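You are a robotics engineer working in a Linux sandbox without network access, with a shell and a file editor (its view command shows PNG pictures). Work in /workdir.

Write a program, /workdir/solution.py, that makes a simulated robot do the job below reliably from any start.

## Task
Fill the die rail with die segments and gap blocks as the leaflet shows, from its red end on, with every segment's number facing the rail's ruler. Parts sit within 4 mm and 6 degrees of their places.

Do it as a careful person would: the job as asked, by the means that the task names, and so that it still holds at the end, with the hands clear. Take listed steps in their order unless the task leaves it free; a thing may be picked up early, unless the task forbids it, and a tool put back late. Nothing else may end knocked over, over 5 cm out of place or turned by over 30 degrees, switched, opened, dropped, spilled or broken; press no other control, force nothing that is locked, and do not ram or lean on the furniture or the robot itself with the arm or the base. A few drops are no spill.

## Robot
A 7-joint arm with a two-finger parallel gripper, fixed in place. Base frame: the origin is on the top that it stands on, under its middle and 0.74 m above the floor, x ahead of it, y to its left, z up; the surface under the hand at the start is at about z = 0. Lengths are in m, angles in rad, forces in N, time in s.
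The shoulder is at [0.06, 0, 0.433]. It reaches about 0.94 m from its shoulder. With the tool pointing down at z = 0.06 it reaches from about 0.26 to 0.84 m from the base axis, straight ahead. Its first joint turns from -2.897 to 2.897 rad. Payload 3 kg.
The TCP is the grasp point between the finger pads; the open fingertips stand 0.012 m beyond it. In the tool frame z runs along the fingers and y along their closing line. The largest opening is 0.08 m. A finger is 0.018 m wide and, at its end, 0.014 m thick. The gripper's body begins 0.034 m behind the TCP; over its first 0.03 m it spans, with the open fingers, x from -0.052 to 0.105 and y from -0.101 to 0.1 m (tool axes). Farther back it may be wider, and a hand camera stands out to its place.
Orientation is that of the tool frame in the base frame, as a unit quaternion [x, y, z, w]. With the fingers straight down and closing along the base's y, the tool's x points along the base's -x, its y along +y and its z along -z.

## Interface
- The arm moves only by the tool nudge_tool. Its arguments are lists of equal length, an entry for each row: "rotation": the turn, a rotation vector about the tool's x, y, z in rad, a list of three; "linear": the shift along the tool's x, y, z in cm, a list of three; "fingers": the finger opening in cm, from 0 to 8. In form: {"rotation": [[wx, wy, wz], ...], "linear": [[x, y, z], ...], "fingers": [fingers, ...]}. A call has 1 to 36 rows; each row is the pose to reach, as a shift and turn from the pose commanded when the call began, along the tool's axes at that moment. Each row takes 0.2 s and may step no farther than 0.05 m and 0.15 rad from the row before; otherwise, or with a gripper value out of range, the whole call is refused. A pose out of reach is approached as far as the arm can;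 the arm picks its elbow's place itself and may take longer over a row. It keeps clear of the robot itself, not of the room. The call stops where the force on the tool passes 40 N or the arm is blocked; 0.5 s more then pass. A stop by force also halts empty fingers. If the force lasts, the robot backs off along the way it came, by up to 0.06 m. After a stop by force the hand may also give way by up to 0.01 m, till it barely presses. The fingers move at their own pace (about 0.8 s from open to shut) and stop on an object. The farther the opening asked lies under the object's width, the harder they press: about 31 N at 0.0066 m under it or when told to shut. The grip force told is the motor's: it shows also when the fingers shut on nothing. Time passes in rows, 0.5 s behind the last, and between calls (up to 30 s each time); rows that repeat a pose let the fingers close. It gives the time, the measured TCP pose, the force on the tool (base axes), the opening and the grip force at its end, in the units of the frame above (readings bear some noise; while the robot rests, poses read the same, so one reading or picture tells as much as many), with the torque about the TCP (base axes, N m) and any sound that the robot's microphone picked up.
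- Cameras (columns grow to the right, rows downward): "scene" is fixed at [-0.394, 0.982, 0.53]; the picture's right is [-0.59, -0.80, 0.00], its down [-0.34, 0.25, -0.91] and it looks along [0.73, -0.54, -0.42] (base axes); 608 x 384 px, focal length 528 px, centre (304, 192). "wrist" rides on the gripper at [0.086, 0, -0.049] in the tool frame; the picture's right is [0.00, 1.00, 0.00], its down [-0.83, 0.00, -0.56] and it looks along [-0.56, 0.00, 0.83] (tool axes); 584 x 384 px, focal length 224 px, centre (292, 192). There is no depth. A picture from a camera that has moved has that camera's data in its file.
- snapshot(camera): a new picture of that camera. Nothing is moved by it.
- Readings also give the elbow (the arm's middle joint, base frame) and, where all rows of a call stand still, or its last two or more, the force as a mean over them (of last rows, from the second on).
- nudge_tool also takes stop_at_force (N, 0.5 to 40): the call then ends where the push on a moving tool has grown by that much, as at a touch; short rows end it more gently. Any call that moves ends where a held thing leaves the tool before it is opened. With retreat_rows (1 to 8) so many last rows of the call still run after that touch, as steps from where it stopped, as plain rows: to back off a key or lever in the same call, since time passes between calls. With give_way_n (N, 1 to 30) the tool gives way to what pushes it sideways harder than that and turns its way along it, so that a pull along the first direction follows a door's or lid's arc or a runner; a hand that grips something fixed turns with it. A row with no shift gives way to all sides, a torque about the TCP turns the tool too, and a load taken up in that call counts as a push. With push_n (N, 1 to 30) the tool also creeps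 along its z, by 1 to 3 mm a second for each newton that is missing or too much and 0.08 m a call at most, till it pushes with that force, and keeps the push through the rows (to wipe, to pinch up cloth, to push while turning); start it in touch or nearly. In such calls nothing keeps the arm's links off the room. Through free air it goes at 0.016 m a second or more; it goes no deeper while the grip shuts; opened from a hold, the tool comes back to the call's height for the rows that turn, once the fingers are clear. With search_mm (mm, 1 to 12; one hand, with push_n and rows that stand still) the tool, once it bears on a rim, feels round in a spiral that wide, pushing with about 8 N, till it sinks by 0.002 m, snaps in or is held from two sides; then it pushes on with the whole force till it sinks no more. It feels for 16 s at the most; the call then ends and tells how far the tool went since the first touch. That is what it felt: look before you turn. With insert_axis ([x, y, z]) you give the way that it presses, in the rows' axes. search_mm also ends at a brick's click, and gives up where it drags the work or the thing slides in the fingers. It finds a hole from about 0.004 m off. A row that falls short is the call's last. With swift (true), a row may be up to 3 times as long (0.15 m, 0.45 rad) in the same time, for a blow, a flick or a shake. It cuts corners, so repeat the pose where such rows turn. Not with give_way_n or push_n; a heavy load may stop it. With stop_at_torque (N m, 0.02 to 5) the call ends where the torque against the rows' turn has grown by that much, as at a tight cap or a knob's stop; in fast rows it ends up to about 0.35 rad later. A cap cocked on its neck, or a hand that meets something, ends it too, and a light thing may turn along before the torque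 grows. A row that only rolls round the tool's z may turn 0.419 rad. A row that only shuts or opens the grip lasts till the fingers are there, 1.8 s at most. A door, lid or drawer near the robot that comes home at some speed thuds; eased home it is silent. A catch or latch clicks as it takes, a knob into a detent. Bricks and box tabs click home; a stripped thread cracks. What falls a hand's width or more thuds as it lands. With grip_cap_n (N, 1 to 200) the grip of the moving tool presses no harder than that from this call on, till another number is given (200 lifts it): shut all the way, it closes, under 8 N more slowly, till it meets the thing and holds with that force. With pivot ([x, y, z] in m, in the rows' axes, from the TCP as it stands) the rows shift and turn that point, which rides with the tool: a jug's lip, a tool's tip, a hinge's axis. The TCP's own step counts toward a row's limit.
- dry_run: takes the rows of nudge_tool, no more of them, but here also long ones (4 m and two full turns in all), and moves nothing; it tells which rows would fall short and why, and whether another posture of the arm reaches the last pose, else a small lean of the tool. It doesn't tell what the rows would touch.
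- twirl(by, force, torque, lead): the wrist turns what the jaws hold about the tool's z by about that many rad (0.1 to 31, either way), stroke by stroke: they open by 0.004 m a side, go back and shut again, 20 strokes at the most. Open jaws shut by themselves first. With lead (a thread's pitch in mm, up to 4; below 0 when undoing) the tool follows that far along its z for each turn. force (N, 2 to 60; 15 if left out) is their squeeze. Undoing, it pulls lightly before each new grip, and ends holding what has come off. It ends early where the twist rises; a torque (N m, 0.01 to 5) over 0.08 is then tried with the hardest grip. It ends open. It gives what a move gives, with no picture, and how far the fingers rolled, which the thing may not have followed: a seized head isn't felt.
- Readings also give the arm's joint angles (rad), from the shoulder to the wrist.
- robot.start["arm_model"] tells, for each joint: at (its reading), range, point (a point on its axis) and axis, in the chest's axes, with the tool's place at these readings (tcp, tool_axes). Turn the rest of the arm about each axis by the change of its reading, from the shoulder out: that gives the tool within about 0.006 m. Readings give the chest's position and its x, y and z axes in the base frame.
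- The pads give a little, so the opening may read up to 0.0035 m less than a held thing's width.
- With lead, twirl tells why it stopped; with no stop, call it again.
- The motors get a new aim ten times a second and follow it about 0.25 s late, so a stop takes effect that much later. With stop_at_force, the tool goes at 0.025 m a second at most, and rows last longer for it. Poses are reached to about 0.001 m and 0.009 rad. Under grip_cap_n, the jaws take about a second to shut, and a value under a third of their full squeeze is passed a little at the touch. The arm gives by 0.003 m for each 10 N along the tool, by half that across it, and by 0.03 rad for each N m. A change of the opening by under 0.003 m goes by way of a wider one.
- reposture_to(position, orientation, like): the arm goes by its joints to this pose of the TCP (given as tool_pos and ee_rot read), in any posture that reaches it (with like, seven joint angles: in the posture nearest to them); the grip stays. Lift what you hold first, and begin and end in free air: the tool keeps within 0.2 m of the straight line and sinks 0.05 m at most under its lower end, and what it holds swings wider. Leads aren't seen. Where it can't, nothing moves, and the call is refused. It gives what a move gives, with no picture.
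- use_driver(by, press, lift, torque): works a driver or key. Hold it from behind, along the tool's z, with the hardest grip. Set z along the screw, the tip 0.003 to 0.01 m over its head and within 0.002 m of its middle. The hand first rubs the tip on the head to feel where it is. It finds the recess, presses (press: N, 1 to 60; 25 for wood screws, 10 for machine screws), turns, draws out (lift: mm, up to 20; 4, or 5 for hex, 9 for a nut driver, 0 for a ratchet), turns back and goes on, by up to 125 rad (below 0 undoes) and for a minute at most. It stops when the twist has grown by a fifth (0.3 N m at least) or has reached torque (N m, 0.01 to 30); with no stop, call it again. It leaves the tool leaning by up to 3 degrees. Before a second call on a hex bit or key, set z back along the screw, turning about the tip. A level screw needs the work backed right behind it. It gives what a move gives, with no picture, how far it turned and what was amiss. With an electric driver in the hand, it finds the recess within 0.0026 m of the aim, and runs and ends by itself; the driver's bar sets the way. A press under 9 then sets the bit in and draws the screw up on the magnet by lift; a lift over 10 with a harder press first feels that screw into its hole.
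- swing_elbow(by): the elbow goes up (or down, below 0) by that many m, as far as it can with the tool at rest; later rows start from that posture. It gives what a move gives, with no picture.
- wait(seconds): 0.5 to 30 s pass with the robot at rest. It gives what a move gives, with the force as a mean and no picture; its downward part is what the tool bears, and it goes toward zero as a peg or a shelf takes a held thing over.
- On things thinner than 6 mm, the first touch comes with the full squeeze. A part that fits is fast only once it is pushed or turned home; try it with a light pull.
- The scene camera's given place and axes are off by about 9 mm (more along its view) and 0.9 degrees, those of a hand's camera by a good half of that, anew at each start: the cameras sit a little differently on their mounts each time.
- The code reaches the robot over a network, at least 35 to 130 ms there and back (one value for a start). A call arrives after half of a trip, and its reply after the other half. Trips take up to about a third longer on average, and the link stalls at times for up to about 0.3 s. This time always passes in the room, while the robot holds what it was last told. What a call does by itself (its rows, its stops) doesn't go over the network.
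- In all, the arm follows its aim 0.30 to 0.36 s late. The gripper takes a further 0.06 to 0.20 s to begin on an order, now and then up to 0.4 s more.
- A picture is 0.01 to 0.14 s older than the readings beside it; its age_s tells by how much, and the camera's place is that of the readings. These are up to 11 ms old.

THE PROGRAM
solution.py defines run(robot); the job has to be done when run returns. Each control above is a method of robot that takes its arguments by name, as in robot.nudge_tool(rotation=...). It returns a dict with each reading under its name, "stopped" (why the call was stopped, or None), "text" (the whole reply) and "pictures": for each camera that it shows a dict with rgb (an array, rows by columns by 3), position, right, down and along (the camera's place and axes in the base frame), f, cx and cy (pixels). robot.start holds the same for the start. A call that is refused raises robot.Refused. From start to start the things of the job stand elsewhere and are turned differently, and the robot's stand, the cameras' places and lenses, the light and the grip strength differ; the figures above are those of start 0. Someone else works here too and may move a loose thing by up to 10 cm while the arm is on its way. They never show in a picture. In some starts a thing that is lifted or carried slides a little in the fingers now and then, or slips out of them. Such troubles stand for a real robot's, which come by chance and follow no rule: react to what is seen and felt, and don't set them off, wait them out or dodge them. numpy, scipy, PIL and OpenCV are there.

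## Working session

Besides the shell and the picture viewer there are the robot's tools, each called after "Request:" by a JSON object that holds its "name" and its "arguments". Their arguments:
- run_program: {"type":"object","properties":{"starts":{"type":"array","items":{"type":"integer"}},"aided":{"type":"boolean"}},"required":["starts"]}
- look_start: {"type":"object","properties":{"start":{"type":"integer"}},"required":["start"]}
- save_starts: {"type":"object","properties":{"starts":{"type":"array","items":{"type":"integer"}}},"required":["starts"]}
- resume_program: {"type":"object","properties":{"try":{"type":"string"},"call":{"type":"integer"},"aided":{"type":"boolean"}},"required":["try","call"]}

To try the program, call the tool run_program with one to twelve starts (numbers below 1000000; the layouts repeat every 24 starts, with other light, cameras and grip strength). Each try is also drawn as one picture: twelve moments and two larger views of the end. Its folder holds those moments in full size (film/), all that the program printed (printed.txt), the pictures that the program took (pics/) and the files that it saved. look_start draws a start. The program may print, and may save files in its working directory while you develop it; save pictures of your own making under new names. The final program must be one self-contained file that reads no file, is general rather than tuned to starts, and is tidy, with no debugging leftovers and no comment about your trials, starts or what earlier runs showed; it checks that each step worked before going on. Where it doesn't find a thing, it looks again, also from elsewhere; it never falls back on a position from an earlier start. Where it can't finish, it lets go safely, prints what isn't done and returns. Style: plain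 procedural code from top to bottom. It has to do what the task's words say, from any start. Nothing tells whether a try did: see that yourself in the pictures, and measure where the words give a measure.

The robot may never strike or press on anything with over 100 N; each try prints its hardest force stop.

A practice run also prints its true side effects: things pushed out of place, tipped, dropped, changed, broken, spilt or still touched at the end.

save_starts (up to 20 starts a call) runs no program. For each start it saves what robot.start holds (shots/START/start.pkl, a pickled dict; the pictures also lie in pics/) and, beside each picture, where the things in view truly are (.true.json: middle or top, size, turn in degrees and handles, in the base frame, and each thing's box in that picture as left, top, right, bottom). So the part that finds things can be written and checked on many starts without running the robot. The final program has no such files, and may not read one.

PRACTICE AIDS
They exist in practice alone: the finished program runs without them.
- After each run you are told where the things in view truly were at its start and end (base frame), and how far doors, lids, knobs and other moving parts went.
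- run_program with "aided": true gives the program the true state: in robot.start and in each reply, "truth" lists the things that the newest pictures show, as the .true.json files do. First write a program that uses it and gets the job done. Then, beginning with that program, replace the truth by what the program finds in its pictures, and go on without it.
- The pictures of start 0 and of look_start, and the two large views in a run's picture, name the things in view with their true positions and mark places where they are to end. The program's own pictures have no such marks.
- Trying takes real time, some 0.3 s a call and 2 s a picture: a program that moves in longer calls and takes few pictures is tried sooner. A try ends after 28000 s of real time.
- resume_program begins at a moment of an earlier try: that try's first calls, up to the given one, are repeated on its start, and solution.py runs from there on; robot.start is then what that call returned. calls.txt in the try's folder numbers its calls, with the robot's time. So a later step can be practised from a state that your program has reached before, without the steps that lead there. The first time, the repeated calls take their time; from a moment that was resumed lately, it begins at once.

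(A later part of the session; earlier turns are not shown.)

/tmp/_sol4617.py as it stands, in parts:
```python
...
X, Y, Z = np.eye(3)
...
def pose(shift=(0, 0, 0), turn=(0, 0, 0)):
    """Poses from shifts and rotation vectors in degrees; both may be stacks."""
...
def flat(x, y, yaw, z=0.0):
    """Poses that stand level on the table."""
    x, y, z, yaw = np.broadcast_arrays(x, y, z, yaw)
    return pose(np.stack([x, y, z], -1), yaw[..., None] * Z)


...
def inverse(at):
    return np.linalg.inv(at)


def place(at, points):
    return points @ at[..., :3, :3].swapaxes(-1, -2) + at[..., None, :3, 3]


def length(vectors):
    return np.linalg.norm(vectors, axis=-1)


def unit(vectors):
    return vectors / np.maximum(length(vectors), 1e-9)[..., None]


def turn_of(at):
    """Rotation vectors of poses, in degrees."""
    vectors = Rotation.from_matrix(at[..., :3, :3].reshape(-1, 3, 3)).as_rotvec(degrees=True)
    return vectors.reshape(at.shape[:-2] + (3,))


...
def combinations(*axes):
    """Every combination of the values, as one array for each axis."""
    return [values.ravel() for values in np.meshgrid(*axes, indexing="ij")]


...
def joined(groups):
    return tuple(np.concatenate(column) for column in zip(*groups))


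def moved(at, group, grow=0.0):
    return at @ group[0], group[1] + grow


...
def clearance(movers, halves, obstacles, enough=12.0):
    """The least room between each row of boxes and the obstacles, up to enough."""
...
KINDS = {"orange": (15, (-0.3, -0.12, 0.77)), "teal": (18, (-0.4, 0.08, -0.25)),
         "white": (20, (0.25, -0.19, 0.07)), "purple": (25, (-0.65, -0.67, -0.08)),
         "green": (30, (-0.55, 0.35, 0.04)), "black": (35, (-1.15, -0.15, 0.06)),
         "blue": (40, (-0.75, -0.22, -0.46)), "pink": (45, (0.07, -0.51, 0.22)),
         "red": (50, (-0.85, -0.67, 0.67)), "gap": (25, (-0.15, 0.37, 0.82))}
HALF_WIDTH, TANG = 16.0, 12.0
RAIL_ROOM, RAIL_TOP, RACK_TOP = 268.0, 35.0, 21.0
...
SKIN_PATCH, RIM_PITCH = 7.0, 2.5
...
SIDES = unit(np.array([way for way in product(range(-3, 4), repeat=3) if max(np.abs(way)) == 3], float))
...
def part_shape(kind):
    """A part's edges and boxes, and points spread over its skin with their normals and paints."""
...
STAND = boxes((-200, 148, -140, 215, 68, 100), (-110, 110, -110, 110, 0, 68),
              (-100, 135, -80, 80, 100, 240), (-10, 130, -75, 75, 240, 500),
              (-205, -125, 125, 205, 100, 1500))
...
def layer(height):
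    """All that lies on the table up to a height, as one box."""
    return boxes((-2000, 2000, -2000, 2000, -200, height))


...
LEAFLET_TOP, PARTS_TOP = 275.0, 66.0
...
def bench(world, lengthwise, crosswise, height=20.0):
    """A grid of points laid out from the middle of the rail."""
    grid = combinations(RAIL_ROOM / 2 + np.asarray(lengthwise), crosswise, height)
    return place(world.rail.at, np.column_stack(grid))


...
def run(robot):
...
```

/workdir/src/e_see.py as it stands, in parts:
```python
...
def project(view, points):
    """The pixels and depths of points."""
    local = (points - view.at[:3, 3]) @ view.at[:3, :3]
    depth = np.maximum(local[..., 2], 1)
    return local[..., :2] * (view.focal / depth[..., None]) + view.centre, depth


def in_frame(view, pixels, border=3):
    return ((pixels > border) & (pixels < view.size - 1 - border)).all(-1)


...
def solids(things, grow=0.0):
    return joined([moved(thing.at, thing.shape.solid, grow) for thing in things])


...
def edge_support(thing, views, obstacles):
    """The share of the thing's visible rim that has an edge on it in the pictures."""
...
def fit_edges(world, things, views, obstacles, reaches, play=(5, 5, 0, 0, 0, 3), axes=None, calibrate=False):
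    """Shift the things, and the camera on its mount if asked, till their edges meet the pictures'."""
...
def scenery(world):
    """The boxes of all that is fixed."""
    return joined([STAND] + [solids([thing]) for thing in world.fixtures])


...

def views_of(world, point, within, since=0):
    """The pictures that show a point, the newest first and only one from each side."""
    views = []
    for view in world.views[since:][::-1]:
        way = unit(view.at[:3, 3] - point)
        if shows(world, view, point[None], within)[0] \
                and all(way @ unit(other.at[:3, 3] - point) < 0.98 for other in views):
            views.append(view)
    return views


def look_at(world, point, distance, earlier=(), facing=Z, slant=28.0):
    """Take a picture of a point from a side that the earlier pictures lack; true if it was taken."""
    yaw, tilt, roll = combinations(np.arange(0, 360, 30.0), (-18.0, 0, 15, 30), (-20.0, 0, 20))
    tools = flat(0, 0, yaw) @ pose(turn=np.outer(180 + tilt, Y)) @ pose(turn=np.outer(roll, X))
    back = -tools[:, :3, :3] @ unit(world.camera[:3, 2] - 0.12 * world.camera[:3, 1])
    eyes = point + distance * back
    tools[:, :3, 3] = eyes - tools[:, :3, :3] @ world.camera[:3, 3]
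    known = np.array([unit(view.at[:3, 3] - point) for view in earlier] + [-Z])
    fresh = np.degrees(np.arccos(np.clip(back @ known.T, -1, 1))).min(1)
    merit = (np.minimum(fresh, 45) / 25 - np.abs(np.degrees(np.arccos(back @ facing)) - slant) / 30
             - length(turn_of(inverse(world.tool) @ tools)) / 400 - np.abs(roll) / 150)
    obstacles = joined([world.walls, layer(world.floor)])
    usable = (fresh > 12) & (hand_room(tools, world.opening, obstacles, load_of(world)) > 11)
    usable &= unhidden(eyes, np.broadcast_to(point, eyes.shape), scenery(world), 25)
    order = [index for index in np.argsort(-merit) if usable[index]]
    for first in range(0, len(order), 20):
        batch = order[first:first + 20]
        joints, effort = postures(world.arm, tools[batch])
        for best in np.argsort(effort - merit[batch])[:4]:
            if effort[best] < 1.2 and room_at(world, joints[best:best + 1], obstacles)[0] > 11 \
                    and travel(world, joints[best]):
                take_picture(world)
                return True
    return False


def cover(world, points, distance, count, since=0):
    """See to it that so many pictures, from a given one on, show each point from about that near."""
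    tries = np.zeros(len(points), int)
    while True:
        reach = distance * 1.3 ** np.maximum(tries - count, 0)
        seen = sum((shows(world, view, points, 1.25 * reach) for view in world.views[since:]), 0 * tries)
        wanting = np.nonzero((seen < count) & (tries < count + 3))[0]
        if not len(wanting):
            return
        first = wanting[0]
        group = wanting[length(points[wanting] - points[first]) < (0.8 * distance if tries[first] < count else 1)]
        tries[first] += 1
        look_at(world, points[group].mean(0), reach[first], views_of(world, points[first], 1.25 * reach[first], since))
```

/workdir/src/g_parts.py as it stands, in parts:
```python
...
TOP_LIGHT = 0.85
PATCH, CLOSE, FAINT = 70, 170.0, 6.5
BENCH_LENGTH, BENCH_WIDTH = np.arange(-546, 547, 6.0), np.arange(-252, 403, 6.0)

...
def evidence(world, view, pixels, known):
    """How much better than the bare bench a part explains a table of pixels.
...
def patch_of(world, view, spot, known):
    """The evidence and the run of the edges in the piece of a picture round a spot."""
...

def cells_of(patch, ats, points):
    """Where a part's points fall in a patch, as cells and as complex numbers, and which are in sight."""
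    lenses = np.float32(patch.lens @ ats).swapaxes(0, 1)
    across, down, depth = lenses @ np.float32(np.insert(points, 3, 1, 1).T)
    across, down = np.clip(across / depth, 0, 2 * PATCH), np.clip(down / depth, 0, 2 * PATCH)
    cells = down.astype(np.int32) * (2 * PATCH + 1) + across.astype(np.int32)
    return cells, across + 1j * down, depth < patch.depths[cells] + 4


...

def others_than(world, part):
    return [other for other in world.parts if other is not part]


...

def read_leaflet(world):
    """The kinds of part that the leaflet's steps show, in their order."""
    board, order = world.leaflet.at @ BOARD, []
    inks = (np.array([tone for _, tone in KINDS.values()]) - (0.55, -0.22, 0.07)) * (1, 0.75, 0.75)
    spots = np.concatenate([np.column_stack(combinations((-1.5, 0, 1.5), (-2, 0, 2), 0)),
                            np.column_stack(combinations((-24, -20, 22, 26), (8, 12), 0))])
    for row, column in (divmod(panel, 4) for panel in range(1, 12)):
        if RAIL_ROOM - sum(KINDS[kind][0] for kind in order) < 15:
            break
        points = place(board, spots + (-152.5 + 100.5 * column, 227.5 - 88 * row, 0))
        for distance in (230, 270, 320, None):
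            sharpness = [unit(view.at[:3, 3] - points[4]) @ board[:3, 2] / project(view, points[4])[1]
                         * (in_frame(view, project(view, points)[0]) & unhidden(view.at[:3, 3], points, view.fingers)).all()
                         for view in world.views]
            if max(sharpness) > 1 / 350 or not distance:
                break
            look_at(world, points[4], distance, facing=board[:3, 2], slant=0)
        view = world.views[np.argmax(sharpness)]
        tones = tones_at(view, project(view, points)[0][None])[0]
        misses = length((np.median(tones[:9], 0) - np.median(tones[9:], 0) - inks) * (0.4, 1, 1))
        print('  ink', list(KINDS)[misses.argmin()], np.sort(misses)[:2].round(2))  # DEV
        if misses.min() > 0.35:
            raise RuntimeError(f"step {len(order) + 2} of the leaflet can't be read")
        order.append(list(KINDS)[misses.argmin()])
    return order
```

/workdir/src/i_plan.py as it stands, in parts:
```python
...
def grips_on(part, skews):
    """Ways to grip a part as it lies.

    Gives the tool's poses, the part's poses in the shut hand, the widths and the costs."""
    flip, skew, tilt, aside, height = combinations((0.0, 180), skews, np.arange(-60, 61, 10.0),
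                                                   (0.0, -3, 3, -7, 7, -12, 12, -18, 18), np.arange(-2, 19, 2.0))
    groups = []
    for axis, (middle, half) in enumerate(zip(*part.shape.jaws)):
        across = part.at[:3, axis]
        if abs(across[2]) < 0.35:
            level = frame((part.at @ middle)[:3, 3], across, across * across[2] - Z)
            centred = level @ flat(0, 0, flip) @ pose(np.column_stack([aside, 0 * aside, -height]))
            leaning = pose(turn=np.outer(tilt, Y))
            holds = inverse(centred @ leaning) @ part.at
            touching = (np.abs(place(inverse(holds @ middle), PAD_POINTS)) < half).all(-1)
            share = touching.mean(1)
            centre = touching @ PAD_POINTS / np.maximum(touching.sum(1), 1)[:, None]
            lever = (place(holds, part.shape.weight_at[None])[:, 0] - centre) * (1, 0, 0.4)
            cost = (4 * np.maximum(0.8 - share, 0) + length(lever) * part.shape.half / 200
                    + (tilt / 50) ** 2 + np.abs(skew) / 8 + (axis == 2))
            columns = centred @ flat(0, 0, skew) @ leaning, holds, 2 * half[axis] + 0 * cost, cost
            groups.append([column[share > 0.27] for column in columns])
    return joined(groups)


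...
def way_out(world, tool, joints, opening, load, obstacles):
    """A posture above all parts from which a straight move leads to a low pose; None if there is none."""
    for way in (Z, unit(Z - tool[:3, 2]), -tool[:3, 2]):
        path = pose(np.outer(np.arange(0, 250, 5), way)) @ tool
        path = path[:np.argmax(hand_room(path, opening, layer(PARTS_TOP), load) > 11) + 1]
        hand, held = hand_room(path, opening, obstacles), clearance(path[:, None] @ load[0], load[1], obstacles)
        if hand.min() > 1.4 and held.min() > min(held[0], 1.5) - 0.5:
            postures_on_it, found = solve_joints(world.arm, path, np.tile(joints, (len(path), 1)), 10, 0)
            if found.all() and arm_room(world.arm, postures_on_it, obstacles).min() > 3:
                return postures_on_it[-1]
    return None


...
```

```bash
cd /workdir && cp -r src /tmp/src_before && python - <<'EOF'
import re
def sub(f, a, b, n=1):
    s = open(f).read()
    assert s.count(a) >= 1, (f, a)
    assert n is None or s.count(a) == n, (f, a, s.count(a))
    open(f, 'w').write(s.replace(a, b))
f = 'src/e_see.py'
sub(f, 'def views_of(world, point, within, since=0):', 'def views_of(world, point, within):')
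sub(f, 'for view in world.views[since:][::-1]:', 'for view in world.views[::-1]:')
sub(f, '''def cover(world, points, distance, count, since=0):
    """See to it that so many pictures, from a given one on, show each point from about that near."""''',
'''def cover(world, points, distance, count):
    """See to it that so many pictures show each point from about that near."""''')
sub(f, 'for view in world.views[since:]), 0 * tries)', 'for view in world.views), 0 * tries)')
sub(f, '1.25 * reach[first], since))', '1.25 * reach[first]))')

s = open('src/g_parts.py').read()
head = s[:s.index('def cells_of')].replace('PATCH, CLOSE, FAINT = 70, 170.0, 6.5', '''PATCH, CLOSE = 70, 170.0
# The least evidence of a part, and the lead in merit that settles a doubt.
FAINT, LEAD_IN_MERIT = 1.6, 1.3''')
leaf = s[s.index('def read_leaflet'):]
mid = '''def sight_of(world, spot, views, known):
    """What some pictures show round a spot, and the boxes of all that is known to be there."""
    things = joined([scenery(world), layer(0)] + [solids([part], -0.6) for part in known])
    return SimpleNamespace(spot=spot, views=views, things=things,
                           patches=[patch_of(world, view, spot, known) for view in views])


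def cells_of(patch, ats, points):
    """Where a part's points fall in a patch, as cells and as complex numbers, and which are in sight."""
    lenses = np.float32(patch.lens @ ats).swapaxes(0, 1)
    across, down, depth = lenses @ np.float32(np.insert(points, 3, 1, 1).T)
    across, down = np.clip(across / depth, 0, 2 * PATCH), np.clip(down / depth, 0, 2 * PATCH)
    cells = down.astype(np.int32) * (2 * PATCH + 1) + across.astype(np.int32)
    return cells, across + 1j * down, depth < patch.depths[cells] + 4


def room_round(kind, ats, things, enough=12.0):
    """The room between a part and other things, at each of the poses."""
    middles, halves = part_shape(kind).core
    return clearance(ats[:, None] @ middles, halves, things, enough)


def match(kind, ats, sight, count):
    """The evidence for a part at each of the poses, from so many points of its skin and its rim.

    Sinking into other things counts against a pose; less so in a rough match with few points."""
    shape = part_shape(kind)
    facing, rim = np.float32(shape.facing[:count]), shape.rim[:count]
    layer_of = shape.painted[:count] * (2 + 2 * list(KINDS).index(kind)) + (ats[:, 2, :3] @ facing.T > 0.5)
    total = np.zeros(len(ats))
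    for patch in sight.patches:
        toward = np.float32(np.einsum("nij,ni->nj", ats[:, :3, :3], unit(patch.eye - middle_of(ats))))
        side = (toward @ np.float32(SIDES.T)).argmax(1)
        cells, _, seen = cells_of(patch, ats, shape.skin[:count])
        area = np.maximum(toward @ facing.T, 0) * (seen & shape.skin_seen[side, :count])
        colours = (area * patch.layers[layer_of, cells]).mean(1) * len(shape.skin) * SKIN_PATCH
        cells, where, seen = cells_of(patch, ats, rim[:, 0])
        way = np.conj(cells_of(patch, ats, rim[:, 0] + rim[:, 1])[1] - where)
        along = (way * way * patch.run[cells]).real / (np.abs(way) + 1e-6) - 0.1 * np.abs(way)
        lines = (along * (seen & shape.rim_seen[side, :count])).mean(1) * len(shape.rim) * RIM_PITCH
        total += patch.weight * (colours + 15 * lines)
    sunk = np.maximum(-room_round(kind, ats, sight.things, 0) - 1 - 300 / count, 0)
    return total / sum(patch.weight for patch in sight.patches) / 1000 - 0.4 * sunk


def middle_of(at):
    """The middle of a part's body."""
    return place(at, 22 * Z[None])[..., 0, :]


def new_part(kind, at, score=0.0):
    return SimpleNamespace(kind=kind, shape=part_shape(kind), at=at, score=score, moves=0, views=[])


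def but(parts, *left_out):
    return [part for part in parts if all(part is not other for other in left_out)]


def resting_poses(world, kind, spot):
    """Groups of poses in which a part may rest near a spot: on the mat, on a fixture or in its groove."""
    yaw, dx, dy = combinations(np.arange(0, 360, 20.0), (-8, 0, 8), (-8, 0, 8))
    levels, slotted = [0], []
    for fixture, top in [(world.rail, RAIL_TOP)] + [(rack, RACK_TOP) for rack in world.racks]:
        if clearance(flat(*spot[:2], 0.0, top)[None, None], np.zeros(3), solids([fixture]))[0] < 8:
            along, turn = combinations(np.arange(-16, 17, 4.0), (0.0, 180))
            slotted.append(fixture.at @ flat(place(inverse(fixture.at), spot[None])[0, 0] + along, 0, turn, top - TANG))
            levels.append(top)
    return slotted + [flat(spot[0] + dx, spot[1] + dy, yaw, level) @ rest
                      for level in levels for rest in part_shape(kind).rests]


def leaning_poses(kind, sight):
    """Groups of poses of any turn in which a part touches something near a spot."""
    turns = pose(turn=Rotation.random(1500, 0).as_rotvec(degrees=True)) @ pose(-22 * Z)
    groups = []
    for shift in zip(*combinations((-9, 0, 9), (-9, 0, 9), np.arange(20, 93, 9))):
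        ats = pose(sight.spot * (1, 1, 0) + shift) @ turns
        groups.append(ats[np.abs(room_round(kind, ats, sight.things, 7)) < 6])
    return [ats for ats in groups if len(ats)]


def best_of(kind, groups, sight):
    """The best few parts from each group of poses, by a rough match."""
    parts = []
    for ats in groups:
        scores = match(kind, ats, sight, 50)
        parts += [new_part(kind, ats[index], scores[index]) for index in np.argsort(-scores)[:4]]
    return parts


def improved(parts, sight, steps, count, ways=(0, 1, 5)):
    """The parts after shifts (ways 0 to 2) and turns (3 to 5) that raise their evidence, the best first."""
    moves = (np.eye(6) * (1, 1, 1, 2, 2, 2))[list(ways)]
    moves = np.concatenate([0 * moves[:1], moves, -moves])
    better = []
    for kind in dict.fromkeys(part.kind for part in parts):
        ats = np.array([part.at for part in parts if part.kind == kind])
        for step in steps:
            middles = pose(middle_of(ats))[:, None]
            tried = middles @ pose(step * moves[:, :3], step * moves[:, 3:]) @ inverse(middles) @ ats[:, None]
            scores = match(kind, tried.reshape(-1, 4, 4), sight, count).reshape(len(ats), -1)
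            ats = tried[np.arange(len(ats)), scores.argmax(1)]
        better += [new_part(kind, at, score) for at, score in zip(ats, scores.max(1))]
    return sorted(better, key=lambda part: -part.score)


def resting_guesses(world, sight):
    """Parts that may rest at a spot, the likeliest first."""
    parts = [part for kind in KINDS for part in best_of(kind, resting_poses(world, kind, sight.spot), sight)]
    parts = improved(sorted(parts, key=lambda part: -part.score)[:130], sight, (4, 3, 2), 120)[:20]
    parts += [new_part(kind, part.at @ turn) for part in parts[:2] for kind in KINDS
              for turn in pose(turn=[0 * Z, 180 * Z]) if (kind == "gap") == (part.kind == "gap")]
    return improved(improved(parts, sight, (3, 2, 1.5), 250)[:14], sight, (1.2, 0.8, 0.6), 700)


def leaning_guesses(kind, sight):
    """Parts of one kind that may lean on something at a spot, the likeliest first."""
    parts = best_of(kind, leaning_poses(kind, sight), sight)
    parts = improved(sorted(parts, key=lambda part: -part.score)[:150], sight, (5, 4, 4, 3, 3, 2), 120, range(6))[:30]
    parts += [new_part(kind, part.at @ flat(0, 0, 180.0)) for part in parts[:3]]
    parts = improved(parts, sight, (3, 3, 2, 2, 1.5, 1.5), 250, range(6))[:12]
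    return improved(parts, sight, (1.5, 1.2, 1, 0.8, 0.6), 700, range(6))


def leans(part):
    return np.abs(part.shape.rests[:, 2, :3] - part.at[2, :3]).max(1).min() > 1e-3


def in_groove(world, part):
    return length((inverse(world.rail.at) @ part.at)[1:3, 3] - (0, RAIL_TOP - TANG)) < 2.5


def measure(world, part, views, things):
    """Fit a part to the edges in the pictures, as far as it is free to move; gives how well they bear it out."""
    obstacles = joined([things, moved(part.at, part.shape.core, -0.6)])
    play = ((1.5, 1.5, 1.5, 2, 2, 2) if leans(part) else (1.5, 0.5, 0, 0, 0, 0) if in_groove(world, part)
            else (1.5, 1.5, 0, 0, 0, 2))
    fit_edges(world, [part], views, obstacles, (3, 2.5, 2, 1.5, 1.5), play, world.rail.at)
    part.views = views
    return edge_support(part, views, obstacles)


def rivals(one, other):
    """Whether two guesses differ in kind or in which way round the part lies."""
    turns = flat(0, 0, np.array([0.0, 180] if one.kind == "gap" else [0.0]))
    return one.kind != other.kind or length(turn_of(inverse(one.at) @ other.at @ turns)).min() > 35


def distinct(parts):
    kept = []
    for part in parts:
        if all(rivals(part, other) for other in kept):
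            kept.append(part)
    return kept


def ranked(world, parts, sight):
    """The parts, measured and in the order of their merit, which joins their evidence and their edges."""
    for part in parts:
        part.support = measure(world, part, sight.views, sight.things)
        part.merit = part.score + 10 * part.support - LEAD_IN_MERIT * leans(part)
    return sorted(parts, key=lambda part: -part.merit)


def finalists(world, sight):
    """The few distinct parts that may be at a spot, the best first. The part that is sought may also lean."""
    parts = ranked(world, distinct(resting_guesses(world, sight))[:6], sight)
    if world.sought and len(sight.views) > 1 and parts[0].support < 0.85:
        parts += ranked(world, distinct(leaning_guesses(world.sought, sight))[:4], sight)
    return distinct(sorted(parts, key=lambda part: -part.merit))


def identify(world, spot):
    """Look at a spot from more and more sides till it is plain what lies there; None if nothing does."""
    views, part = views_of(world, spot, 1.35 * CLOSE)[:4], None
    for _ in range(5):
        if len(views) >= 2:
            part, *rest = finalists(world, sight_of(world, spot, views, world.parts))
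            print('  guess', len(views), [(o.kind, round(o.score, 1), round(o.support, 2), 'L' * int(leans(o))) for o in [part] + rest[:1]], place(inverse(world.rail.at), middle_of(part.at)[None])[0].round(), round(part.at[2, 2], 1))  # DEV
            if part.score < FAINT:
                return None
            if all(other.merit < part.merit - LEAD_IN_MERIT for other in rest) or len(views) >= 5:
                break
            spot = middle_of(part.at)
        if not any(look_at(world, spot, CLOSE * factor, views) for factor in (1, 1.3, 1.7, 2.3)):
            break
        views = views + world.views[-1:]
    return part


def unexplained(world, points):
    """How strongly the pictures show an unknown part at some heights over each point of the bench."""
    points = points[:, None] + np.outer(HEIGHTS, Z)
    total, weights = np.zeros((2,) + points.shape[:2])
    for view in world.views:
        pixels, depth = project(view, points)
        seen = in_frame(view, pixels).all(1) & (unit(view.at[:3, 3] - points[:, 1])[:, 2] > 0.45)
        if seen.any():
            layers, limit = evidence(world, view, pixels[seen], world.parts)
            weight = (depth[seen] < limit) * np.minimum(300 / depth[seen], 1.3) ** 2
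            total[seen] += np.clip(layers[1:].max(0), -3, 3) * weight
            weights[seen] += weight
    return total / (weights + 0.3)


def find_parts(world, lengthwise, crosswise, least):
    """Identify all that the pictures show on a stretch of the bench, and that isn't known yet."""
    grid = bench(world, lengthwise, crosswise, 0)
    plate = STAND[0][:1], STAND[1][:1] * (1, 1, 10)
    open_ground = clearance(pose(grid)[:, None], np.zeros(3), joined([plate, solids([world.leaflet])])) > 0
    strength, stale = np.zeros((len(grid), len(HEIGHTS)), np.float32), open_ground
    while True:
        strength[stale] = unexplained(world, grid[stale])
        smooth = cv2.blur(strength.reshape(len(lengthwise), len(crosswise), -1), (3, 3)).max(-1).ravel() * open_ground
        if smooth.max() < least:
            return
        spot = grid[smooth.argmax()]
        peak = (length(grid - spot) < 20) & (smooth > 0.9 * smooth.max())
        print('spot', round(smooth.max(), 1), place(inverse(world.rail.at), spot[None])[0].round())  # DEV
        part = identify(world, grid[peak].mean(0) + 25 * Z)
        if part:
            world.parts.append(part)
        open_ground = open_ground & (length(grid - spot) > (10 if part else 35))
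        stale = open_ground & (length(grid - spot) < 130)


def find_parts_near(world, point, least):
    lengthwise, crosswise = place(inverse(world.rail.at), point[None])[0, :2] - (RAIL_ROOM / 2, 0)
    find_parts(world, BENCH_LENGTH[np.abs(BENCH_LENGTH - lengthwise) < 120],
               BENCH_WIDTH[np.abs(BENCH_WIDTH - crosswise) < 120], least)


def take_stock(world, least):
    """Look over the whole bench for parts that aren't known."""
    cover(world, bench(world, np.linspace(-440, 440, 5), (-120, 60, 240)), 330, 2)
    find_parts(world, BENCH_LENGTH, BENCH_WIDTH, least)


def confirm(world, part):
    """Whether the pictures show a part as it is thought to lie; if so, it is measured again."""
    spot = middle_of(part.at)
    views = views_of(world, spot, 2.3 * CLOSE)[:4]
    if not views:
        print('  confirm: no view')  # DEV
        return False
    sight = sight_of(world, spot, views, but(world.parts, part))
    same = ranked(world, improved([part], sight, (1.5, 1, 0.7), 700, () if in_groove(world, part) else (0, 1, 5)), sight)[0]
    best = ranked(world, distinct(resting_guesses(world, sight))[:3], sight)[0]
    print('  confirm', len(views), [(o.kind, round(o.score, 1), round(o.support, 2)) for o in (same, best)], 'rival' * int(rivals(same, best)), 'shift', length(middle_of(same.at) - spot).round(1))  # DEV
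    if same.support < (0.62 if in_groove(world, part) else 0.5) or same.merit < best.merit - LEAD_IN_MERIT \\
            or length(middle_of(same.at) - spot) > 3:
        return False
    measure(world, part, part.views[-3:] + views, sight.things)
    return True


def look_round(world, part):
    """Forget a part, and see what there is round the place where it was."""
    spot = middle_of(part.at) * (1, 1, 0) + 25 * Z
    world.parts = but(world.parts, part)
    cover(world, spot[None], 1.3 * CLOSE, 2)
    find_parts_near(world, spot, 0.95)


def verify(world, part):
    """Whether a part lies as it is thought to. In doubt, look from more sides; if it doesn't, look round for it."""
    if confirm(world, part):
        return True
    cover(world, middle_of(part.at)[None], CLOSE, 3)
    if confirm(world, part):
        return True
    look_round(world, part)
    return False


'''
head = head.replace('BENCH_LENGTH, BENCH_WIDTH = np.arange(-546, 547, 6.0), np.arange(-252, 403, 6.0)', 'BENCH_LENGTH, BENCH_WIDTH, HEIGHTS = np.arange(-546, 547, 6.0), np.arange(-252, 403, 6.0), (14, 29, 41, 54)')
open('src/g_parts.py', 'w').write(head + mid + leaf)
sub('src/g_parts.py', 'moves = np.concatenate([0 * moves[:1], moves, -moves])', 'moves = np.concatenate([np.zeros((1, 6)), moves, -moves])')

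f = 'src/i_plan.py'
sub(f, 'others_than(world, part)', 'but(world.parts, part)')
sub(f, 'layer(PARTS_TOP)', 'layer(world.floor)')
sub(f, 'if abs(across[2]) < 0.35:', 'if abs(across[2]) < 0.6:')
sub(f, '+ (tilt / 50) ** 2 + np.abs(skew) / 8 + (axis == 2))', '+ (tilt / 50) ** 2 + 3 * across[2] ** 2 + np.abs(skew) / 8 + (axis == 2))')
EOF
cat dev/t_conf.py; cat dev/t_rail2.py; cat dev/t_id.py; cat dev/both.sh; grep -h 'in hand' runs/017*/out.txt | awk '{print $NF}' | sort -n | tr '\n' ' '; grep -h 'lowered' runs/017*/out.txt | head -60
```

```text
import sys;sys.path.insert(0,'dev')
from lib import *
load_src(globals());exec(open('dev/draw.py').read())
def scores(w,kind,at,views,others):
    p=new_part(kind,at);patches=[patch_of(w,v,middle_of(at),others) for v in views]
    p=improved([p],patches,(1.5,1,.7,.5),700)[0]
    ob=joined([scenery(w),solids(others,-.6) if others else STAND,moved(at,p.shape.core,-.6)])
    fit_edges(w,[p],views,ob,(3,2.5,2,1.5,1.5),(1.5,1.5,0,0,0,2))
    return '%4.1f/%.2f'%(p.score,edge_support(p,views,ob))
for run in sys.argv[1:]:
    log=log_of(run);S=pickle.load(open(f'runs/{run}/states.pkl','rb'));out=[]
    for i in S:
        if log[i][0]=='snapshot' and not S[i]['held'] and S[i]['parts'] and i+1 in S and i>75 and i<330:
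            w=world_at(run,i)
            if w.gap>75: continue
            p=min(w.parts,key=lambda p:length(middle_of(p.at)-w.tool[:3,3]));
            if p.at[2,3]>22 or length(middle_of(p.at)-w.tool[:3,3])>130: continue
            oth=others_than(w,p);v=w.views[-1:]
            out.append('%s%s %s f%s s%s'%(p.kind[:4],'' if p.at[2,2]>.9 else '*',scores(w,p.kind,p.at,v,oth),scores(w,p.kind,p.at@flat(0,0,180.),v,oth),scores(w,p.kind,pose((9,7,0))@p.at,v,oth)[-4:]))
    print(run,' | '.join(out))
import sys;sys.path.insert(0,'dev')
from lib import *
load_src(globals());exec(open('dev/draw.py').read())
def groups(w,p,views):
    ob=joined([scenery(w),moved(p.at,p.shape.core,-.6)]+[solids([o],-.6) for o in others_than(w,p)]);H=[];A=[]
    for v in views:
        rim=visible_rim(v,p,ob)
        if len(rim): m,c=edge_misses(v,p.at,rim,2.5)[:2];H.append((abs(m)<1.2)&(c>.1));A.append(abs(rim[:,1,0])>.5)
    H,A=np.concatenate(H),np.concatenate(A);return '%.2f,%.2f'%(H[A].mean(),H[~A].mean())
for run in sys.argv[1:]:
    if run.startswith('017'):
        w=world_at(run,len(log_of(run))-1);P=w.parts
        for p in P:
            if p.at[2,3]<22: continue
            w.parts=[o for o in P if o is not p];V=views_of(w,middle_of(p.at),260,len(w.views)-4)[:3]
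            x=place(inverse(w.rail.at),middle_of(p.at)[None])[0,0]-134;xs,ys=x+np.arange(-18,19,6.),np.arange(-18,19,6.)
            u=cv2.blur(unexplained(w,V,bench(w,xs,ys,0.)).reshape(len(xs),len(ys),3),(3,3)).max()
            F=finalists(w,middle_of(p.at)+(4,3,0),V);g,r=(F*2)[:2]
            print(run[9:],p.kind,len(V),'u %.1f'%u,'OK ' if not rivals(g,p) and length(g.at[:3,3]-p.at[:3,3])<3 else 'BAD',g.kind,'%.1f/%.2f'%(g.raw,g.support),groups(w,g,V),'vs',r.kind,'%.1f/%.2f'%(r.raw,r.support),groups(w,r,V))
    else:
        w=fixed_world(run);w.parts=[true_part(t) for t in w.truth];o=[]
        for p in bench(w,(-100,0,100),0,40):
            V=views_of(w,p,300)[:2];g=finalists(w,p,V)[0];o.append('%s %.1f/%.2f %s'%(g.kind,g.raw,g.support,groups(w,g,V)))
        print(run,o)
from lib import *
load_src(globals());exec(open('dev/draw.py').read())
for a in sys.argv[3:]: exec(a)
rng=np.random.default_rng(1)
for d in sorted(glob.glob('runs/'+sys.argv[1])):
    w=fixed_world(d[5:]);out=[];t0=time.time();ms=[]
    for t in w.truth:
        c=np.array(t['centre'])*1000;spot=c+np.r_[rng.normal(0,5,2),0]
        V=views_of(w,c,260)
        V=sorted(V,key=lambda v:length(v.at[:3,3]-c))[:int(sys.argv[2])]
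        if len(V)<2: continue
        g,r=(finalists(w,spot,V)*2)[:2]
        cands=[true_part(t,s) for s in (1,-1)]
        ok=any(not differs(x,g) for x in cands);cen=place(g.at,g.shape.top/2*Z[None])[0]
        m=g.score-r.score;ms.append(m)
        if not ok or m<1.0 or length(cen-c)>2: print(d[-2:],t['name'][:6],round(t['tilt']),len(V),'OK ' if ok else 'BAD',g.kind,'err %.1f'%length(cen-c),'%.1f/%.2f'%(g.raw,g.support),'vs',r.kind,'%.1f/%.2f'%(r.raw,r.support),round(length(turn_of(inverse(g.at)@r.at))))
        out.append(g.support)
    xs,ys=np.arange(-150,151,6.),np.arange(-18,19,6.);w.parts=[true_part(t) for t in w.truth]
    u=cv2.blur(unexplained(w,w.views,bench(w,xs,ys,0.)).reshape(len(xs),len(ys),3),(3,3)).max()
    e=[finalists(w,p,views_of(w,p,300)[:2])[0] for p in bench(w,(-100,0,100),0,40) if len(views_of(w,p,300))>1]
    print(d[5:],'min support %.2f'%min(out),'median margin %.1f'%np.median(ms),'%.1f s each'%((time.time()-t0)/len(out)),'empty rail %.1f'%u,['%.1f/%.2f'%(p.raw,p.support) for p in e])
#!/bin/bash
export OMP_NUM_THREADS=1 OPENBLAS_NUM_THREADS=1
s=$1; shift
(python $s '01[45]_start[468][0-9]' "$@" > /tmp/o1 2>&1; python $s '01[45]_start5[01]' "$@" >> /tmp/o1 2>&1 ) & python $s '01[45]_start5[2-9]' "$@" >/tmp/o2 2>&1; wait; cat /tmp/o1 /tmp/o2
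0.77 0.77 0.82 0.83 0.86 0.86 0.86 0.87 0.87 0.88 0.88 0.88 0.89 0.9 0.92 0.92 0.92 0.93 0.93 0.94 0.95 0.95 0.97 0.98 0.99 1.0 1.0 1.0 1.0 1.01 1.02 1.02 1.03 1.04 1.04 1.04 1.04 1.04 1.04 1.05 1.05 1.06   lowered 4.0 0 [4.  0.1 7.3] [ 0.5  0.8 -3.9]
  lowered 4.0 1.3 [3.8 0.4 0.6] [-0.4 -0.5 -3.4]
  lowered 4.0 0 [4.7 0.  0.9] [ 1.6 -0.4 -1.2]
  lowered 4.0 0 [3.7 0.1 0.5] [-0.6 -0.2 -0.4]
  lowered 4.0 0 [4.3 0.3 6.7] [-1.5 -0.6 -4.1]
  lowered 4.0 1.3 [4.1 0.5 7.1] [-2.5 -0.8 -2.8]
  lowered 4.0 -1.3 [ 3.3 -1.2  8.6] [-0.2 -0.4 -3.6]
  lowered 4.0 2.6 [4.4 1.9 9.1] [-2.5 -0.2 -2.5]
  lowered 4.0 -2.6 [ 3.8 -0.7  7.9] [-0.1  0.  -3.8]
  lowered 4.0 0 [3.7 0.5 0.6] [ 0.5 -0.1 -4. ]
  lowered 4.0 0 [4.5 0.1 1.5] [ 2.6  0.  -0.8]
  lowered 4.0 0 [4.2 0.2 1.6] [-0.3  0.8 -0.1]
  lowered 4.0 0 [ 4.3 -0.2  0.4] [ 3.   0.  -2.9]
  lowered 4.0 0 [ 3.9  0.2 -0.3] [ 0.3 -0.4 -1. ]
  lowered 4.0 0 [ 3.9 -0.1  0.4] [ 0.  -0.5 -2.2]
  lowered 4.0 0 [3.7 0.4 0.2] [-0.7  0.  -0.3]
  lowered 4.0 0 [ 4.  -0.3  0.6] [-0.5 -0.6 -2.1]
  lowered 1.5 0 [ 0.6 -0.3  0.8] [-0.4  0.5 -3.6]
  lowered 4.0 0 [ 3.9 -0.4  0.6] [-0.9  2.2 -4.2]
  lowered 4.0 0 [4.3 0.4 8.2] [-0.8  0.1 -1.9]
  lowered 4.0 1.3 [2.8 0.6 8.4] [ 0.6  2.  -0.8]
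  lowered 4.0 -1.3 [ 4.8 -0.9  0.7] [-1.1 -0.5 -2.1]
  lowered 4.0 0 [-4.4  0.5  6.6] [ 0.4 -0.5 -0.5]
  lowered 4.0 1.3 [-2.9 -1.3  8.8] [0.  0.6 0.6]
  lowered 4.0 -1.3 [-4.5  0.8  0.1] [ 1.  -0.7  0.3]
  lowered 4.0 0 [ 4.  -0.7  0.7] [ 0.7  0.2 -3.2]
  lowered 4.0 0 [ 4.2 -0.9  6.5] [-0.4  0.4 -2.2]
  lowered 4.0 1.3 [ 3.9  2.5 11.1] [ 0.  -0.6 -0.1]
  lowered 4.0 -1.3 [ 3.8 -1.1  0.9] [ 0.5 -2.8 -0.3]
  lowered 4.0 0 [ 3.7 -0.7  0.9] [-0.2  1.7 -1.2]
  lowered 4.0 0 [ 3.7 -0.3  1.2] [0.6 0.6 0.9]
  lowered 4.0 0 [ 3.5 -0.3  7.9] [-0.5  0.4 -1.8]
  lowered 4.0 1.3 [4.9 0.5 9.1] [ 0.8 -0.8 -0.9]
  lowered 4.0 -1.3 [ 3.7 -0.5  0.6] [-0.2  2.6 -2. ]
  lowered 1.5 0 [ 0.8 -0.5  6.8] [-0.5  1.4 -3.6]
  lowered 1.5 1.3 [1.6 1.2 9.4] [ 0.2  1.8 -2.4]
  lowered 1.5 -1.3 [ 2.  -0.8  1.7] [-1.2  0.6 -3.3]
  lowered 4.0 0 [4.5 0.3 0.8] [-0.9  0.7 -4.2]
  lowered 4.0 0 [4. 0. 1.] [ 0.3  0.2 -1. ]
  lowered 4.0 0 [ 4.  -0.3  1. ] [0.5 0.  0. ]
  lowered 4.0 0 [4.3 0.1 0.2] [-0.3 -0.5 -2.9]
  lowered 4.0 0 [ 4.3 -0.2  1. ] [ 0.3  0.3 -1.1]
  lowered 4.0 0 [3.9 0.  0.9] [-0.6  0.4 -2.1]
  lowered 4.0 0 [-3.8 -0.3  0.7] [-0.5  0.2  0.4]
  lowered 4.0 0 [4.1 0.  1. ] [ 0.2 -0.1 -2.5]
  lowered 1.5 0 [2.3 0.1 1. ] [ 0.7 -0.6 -3. ]
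```

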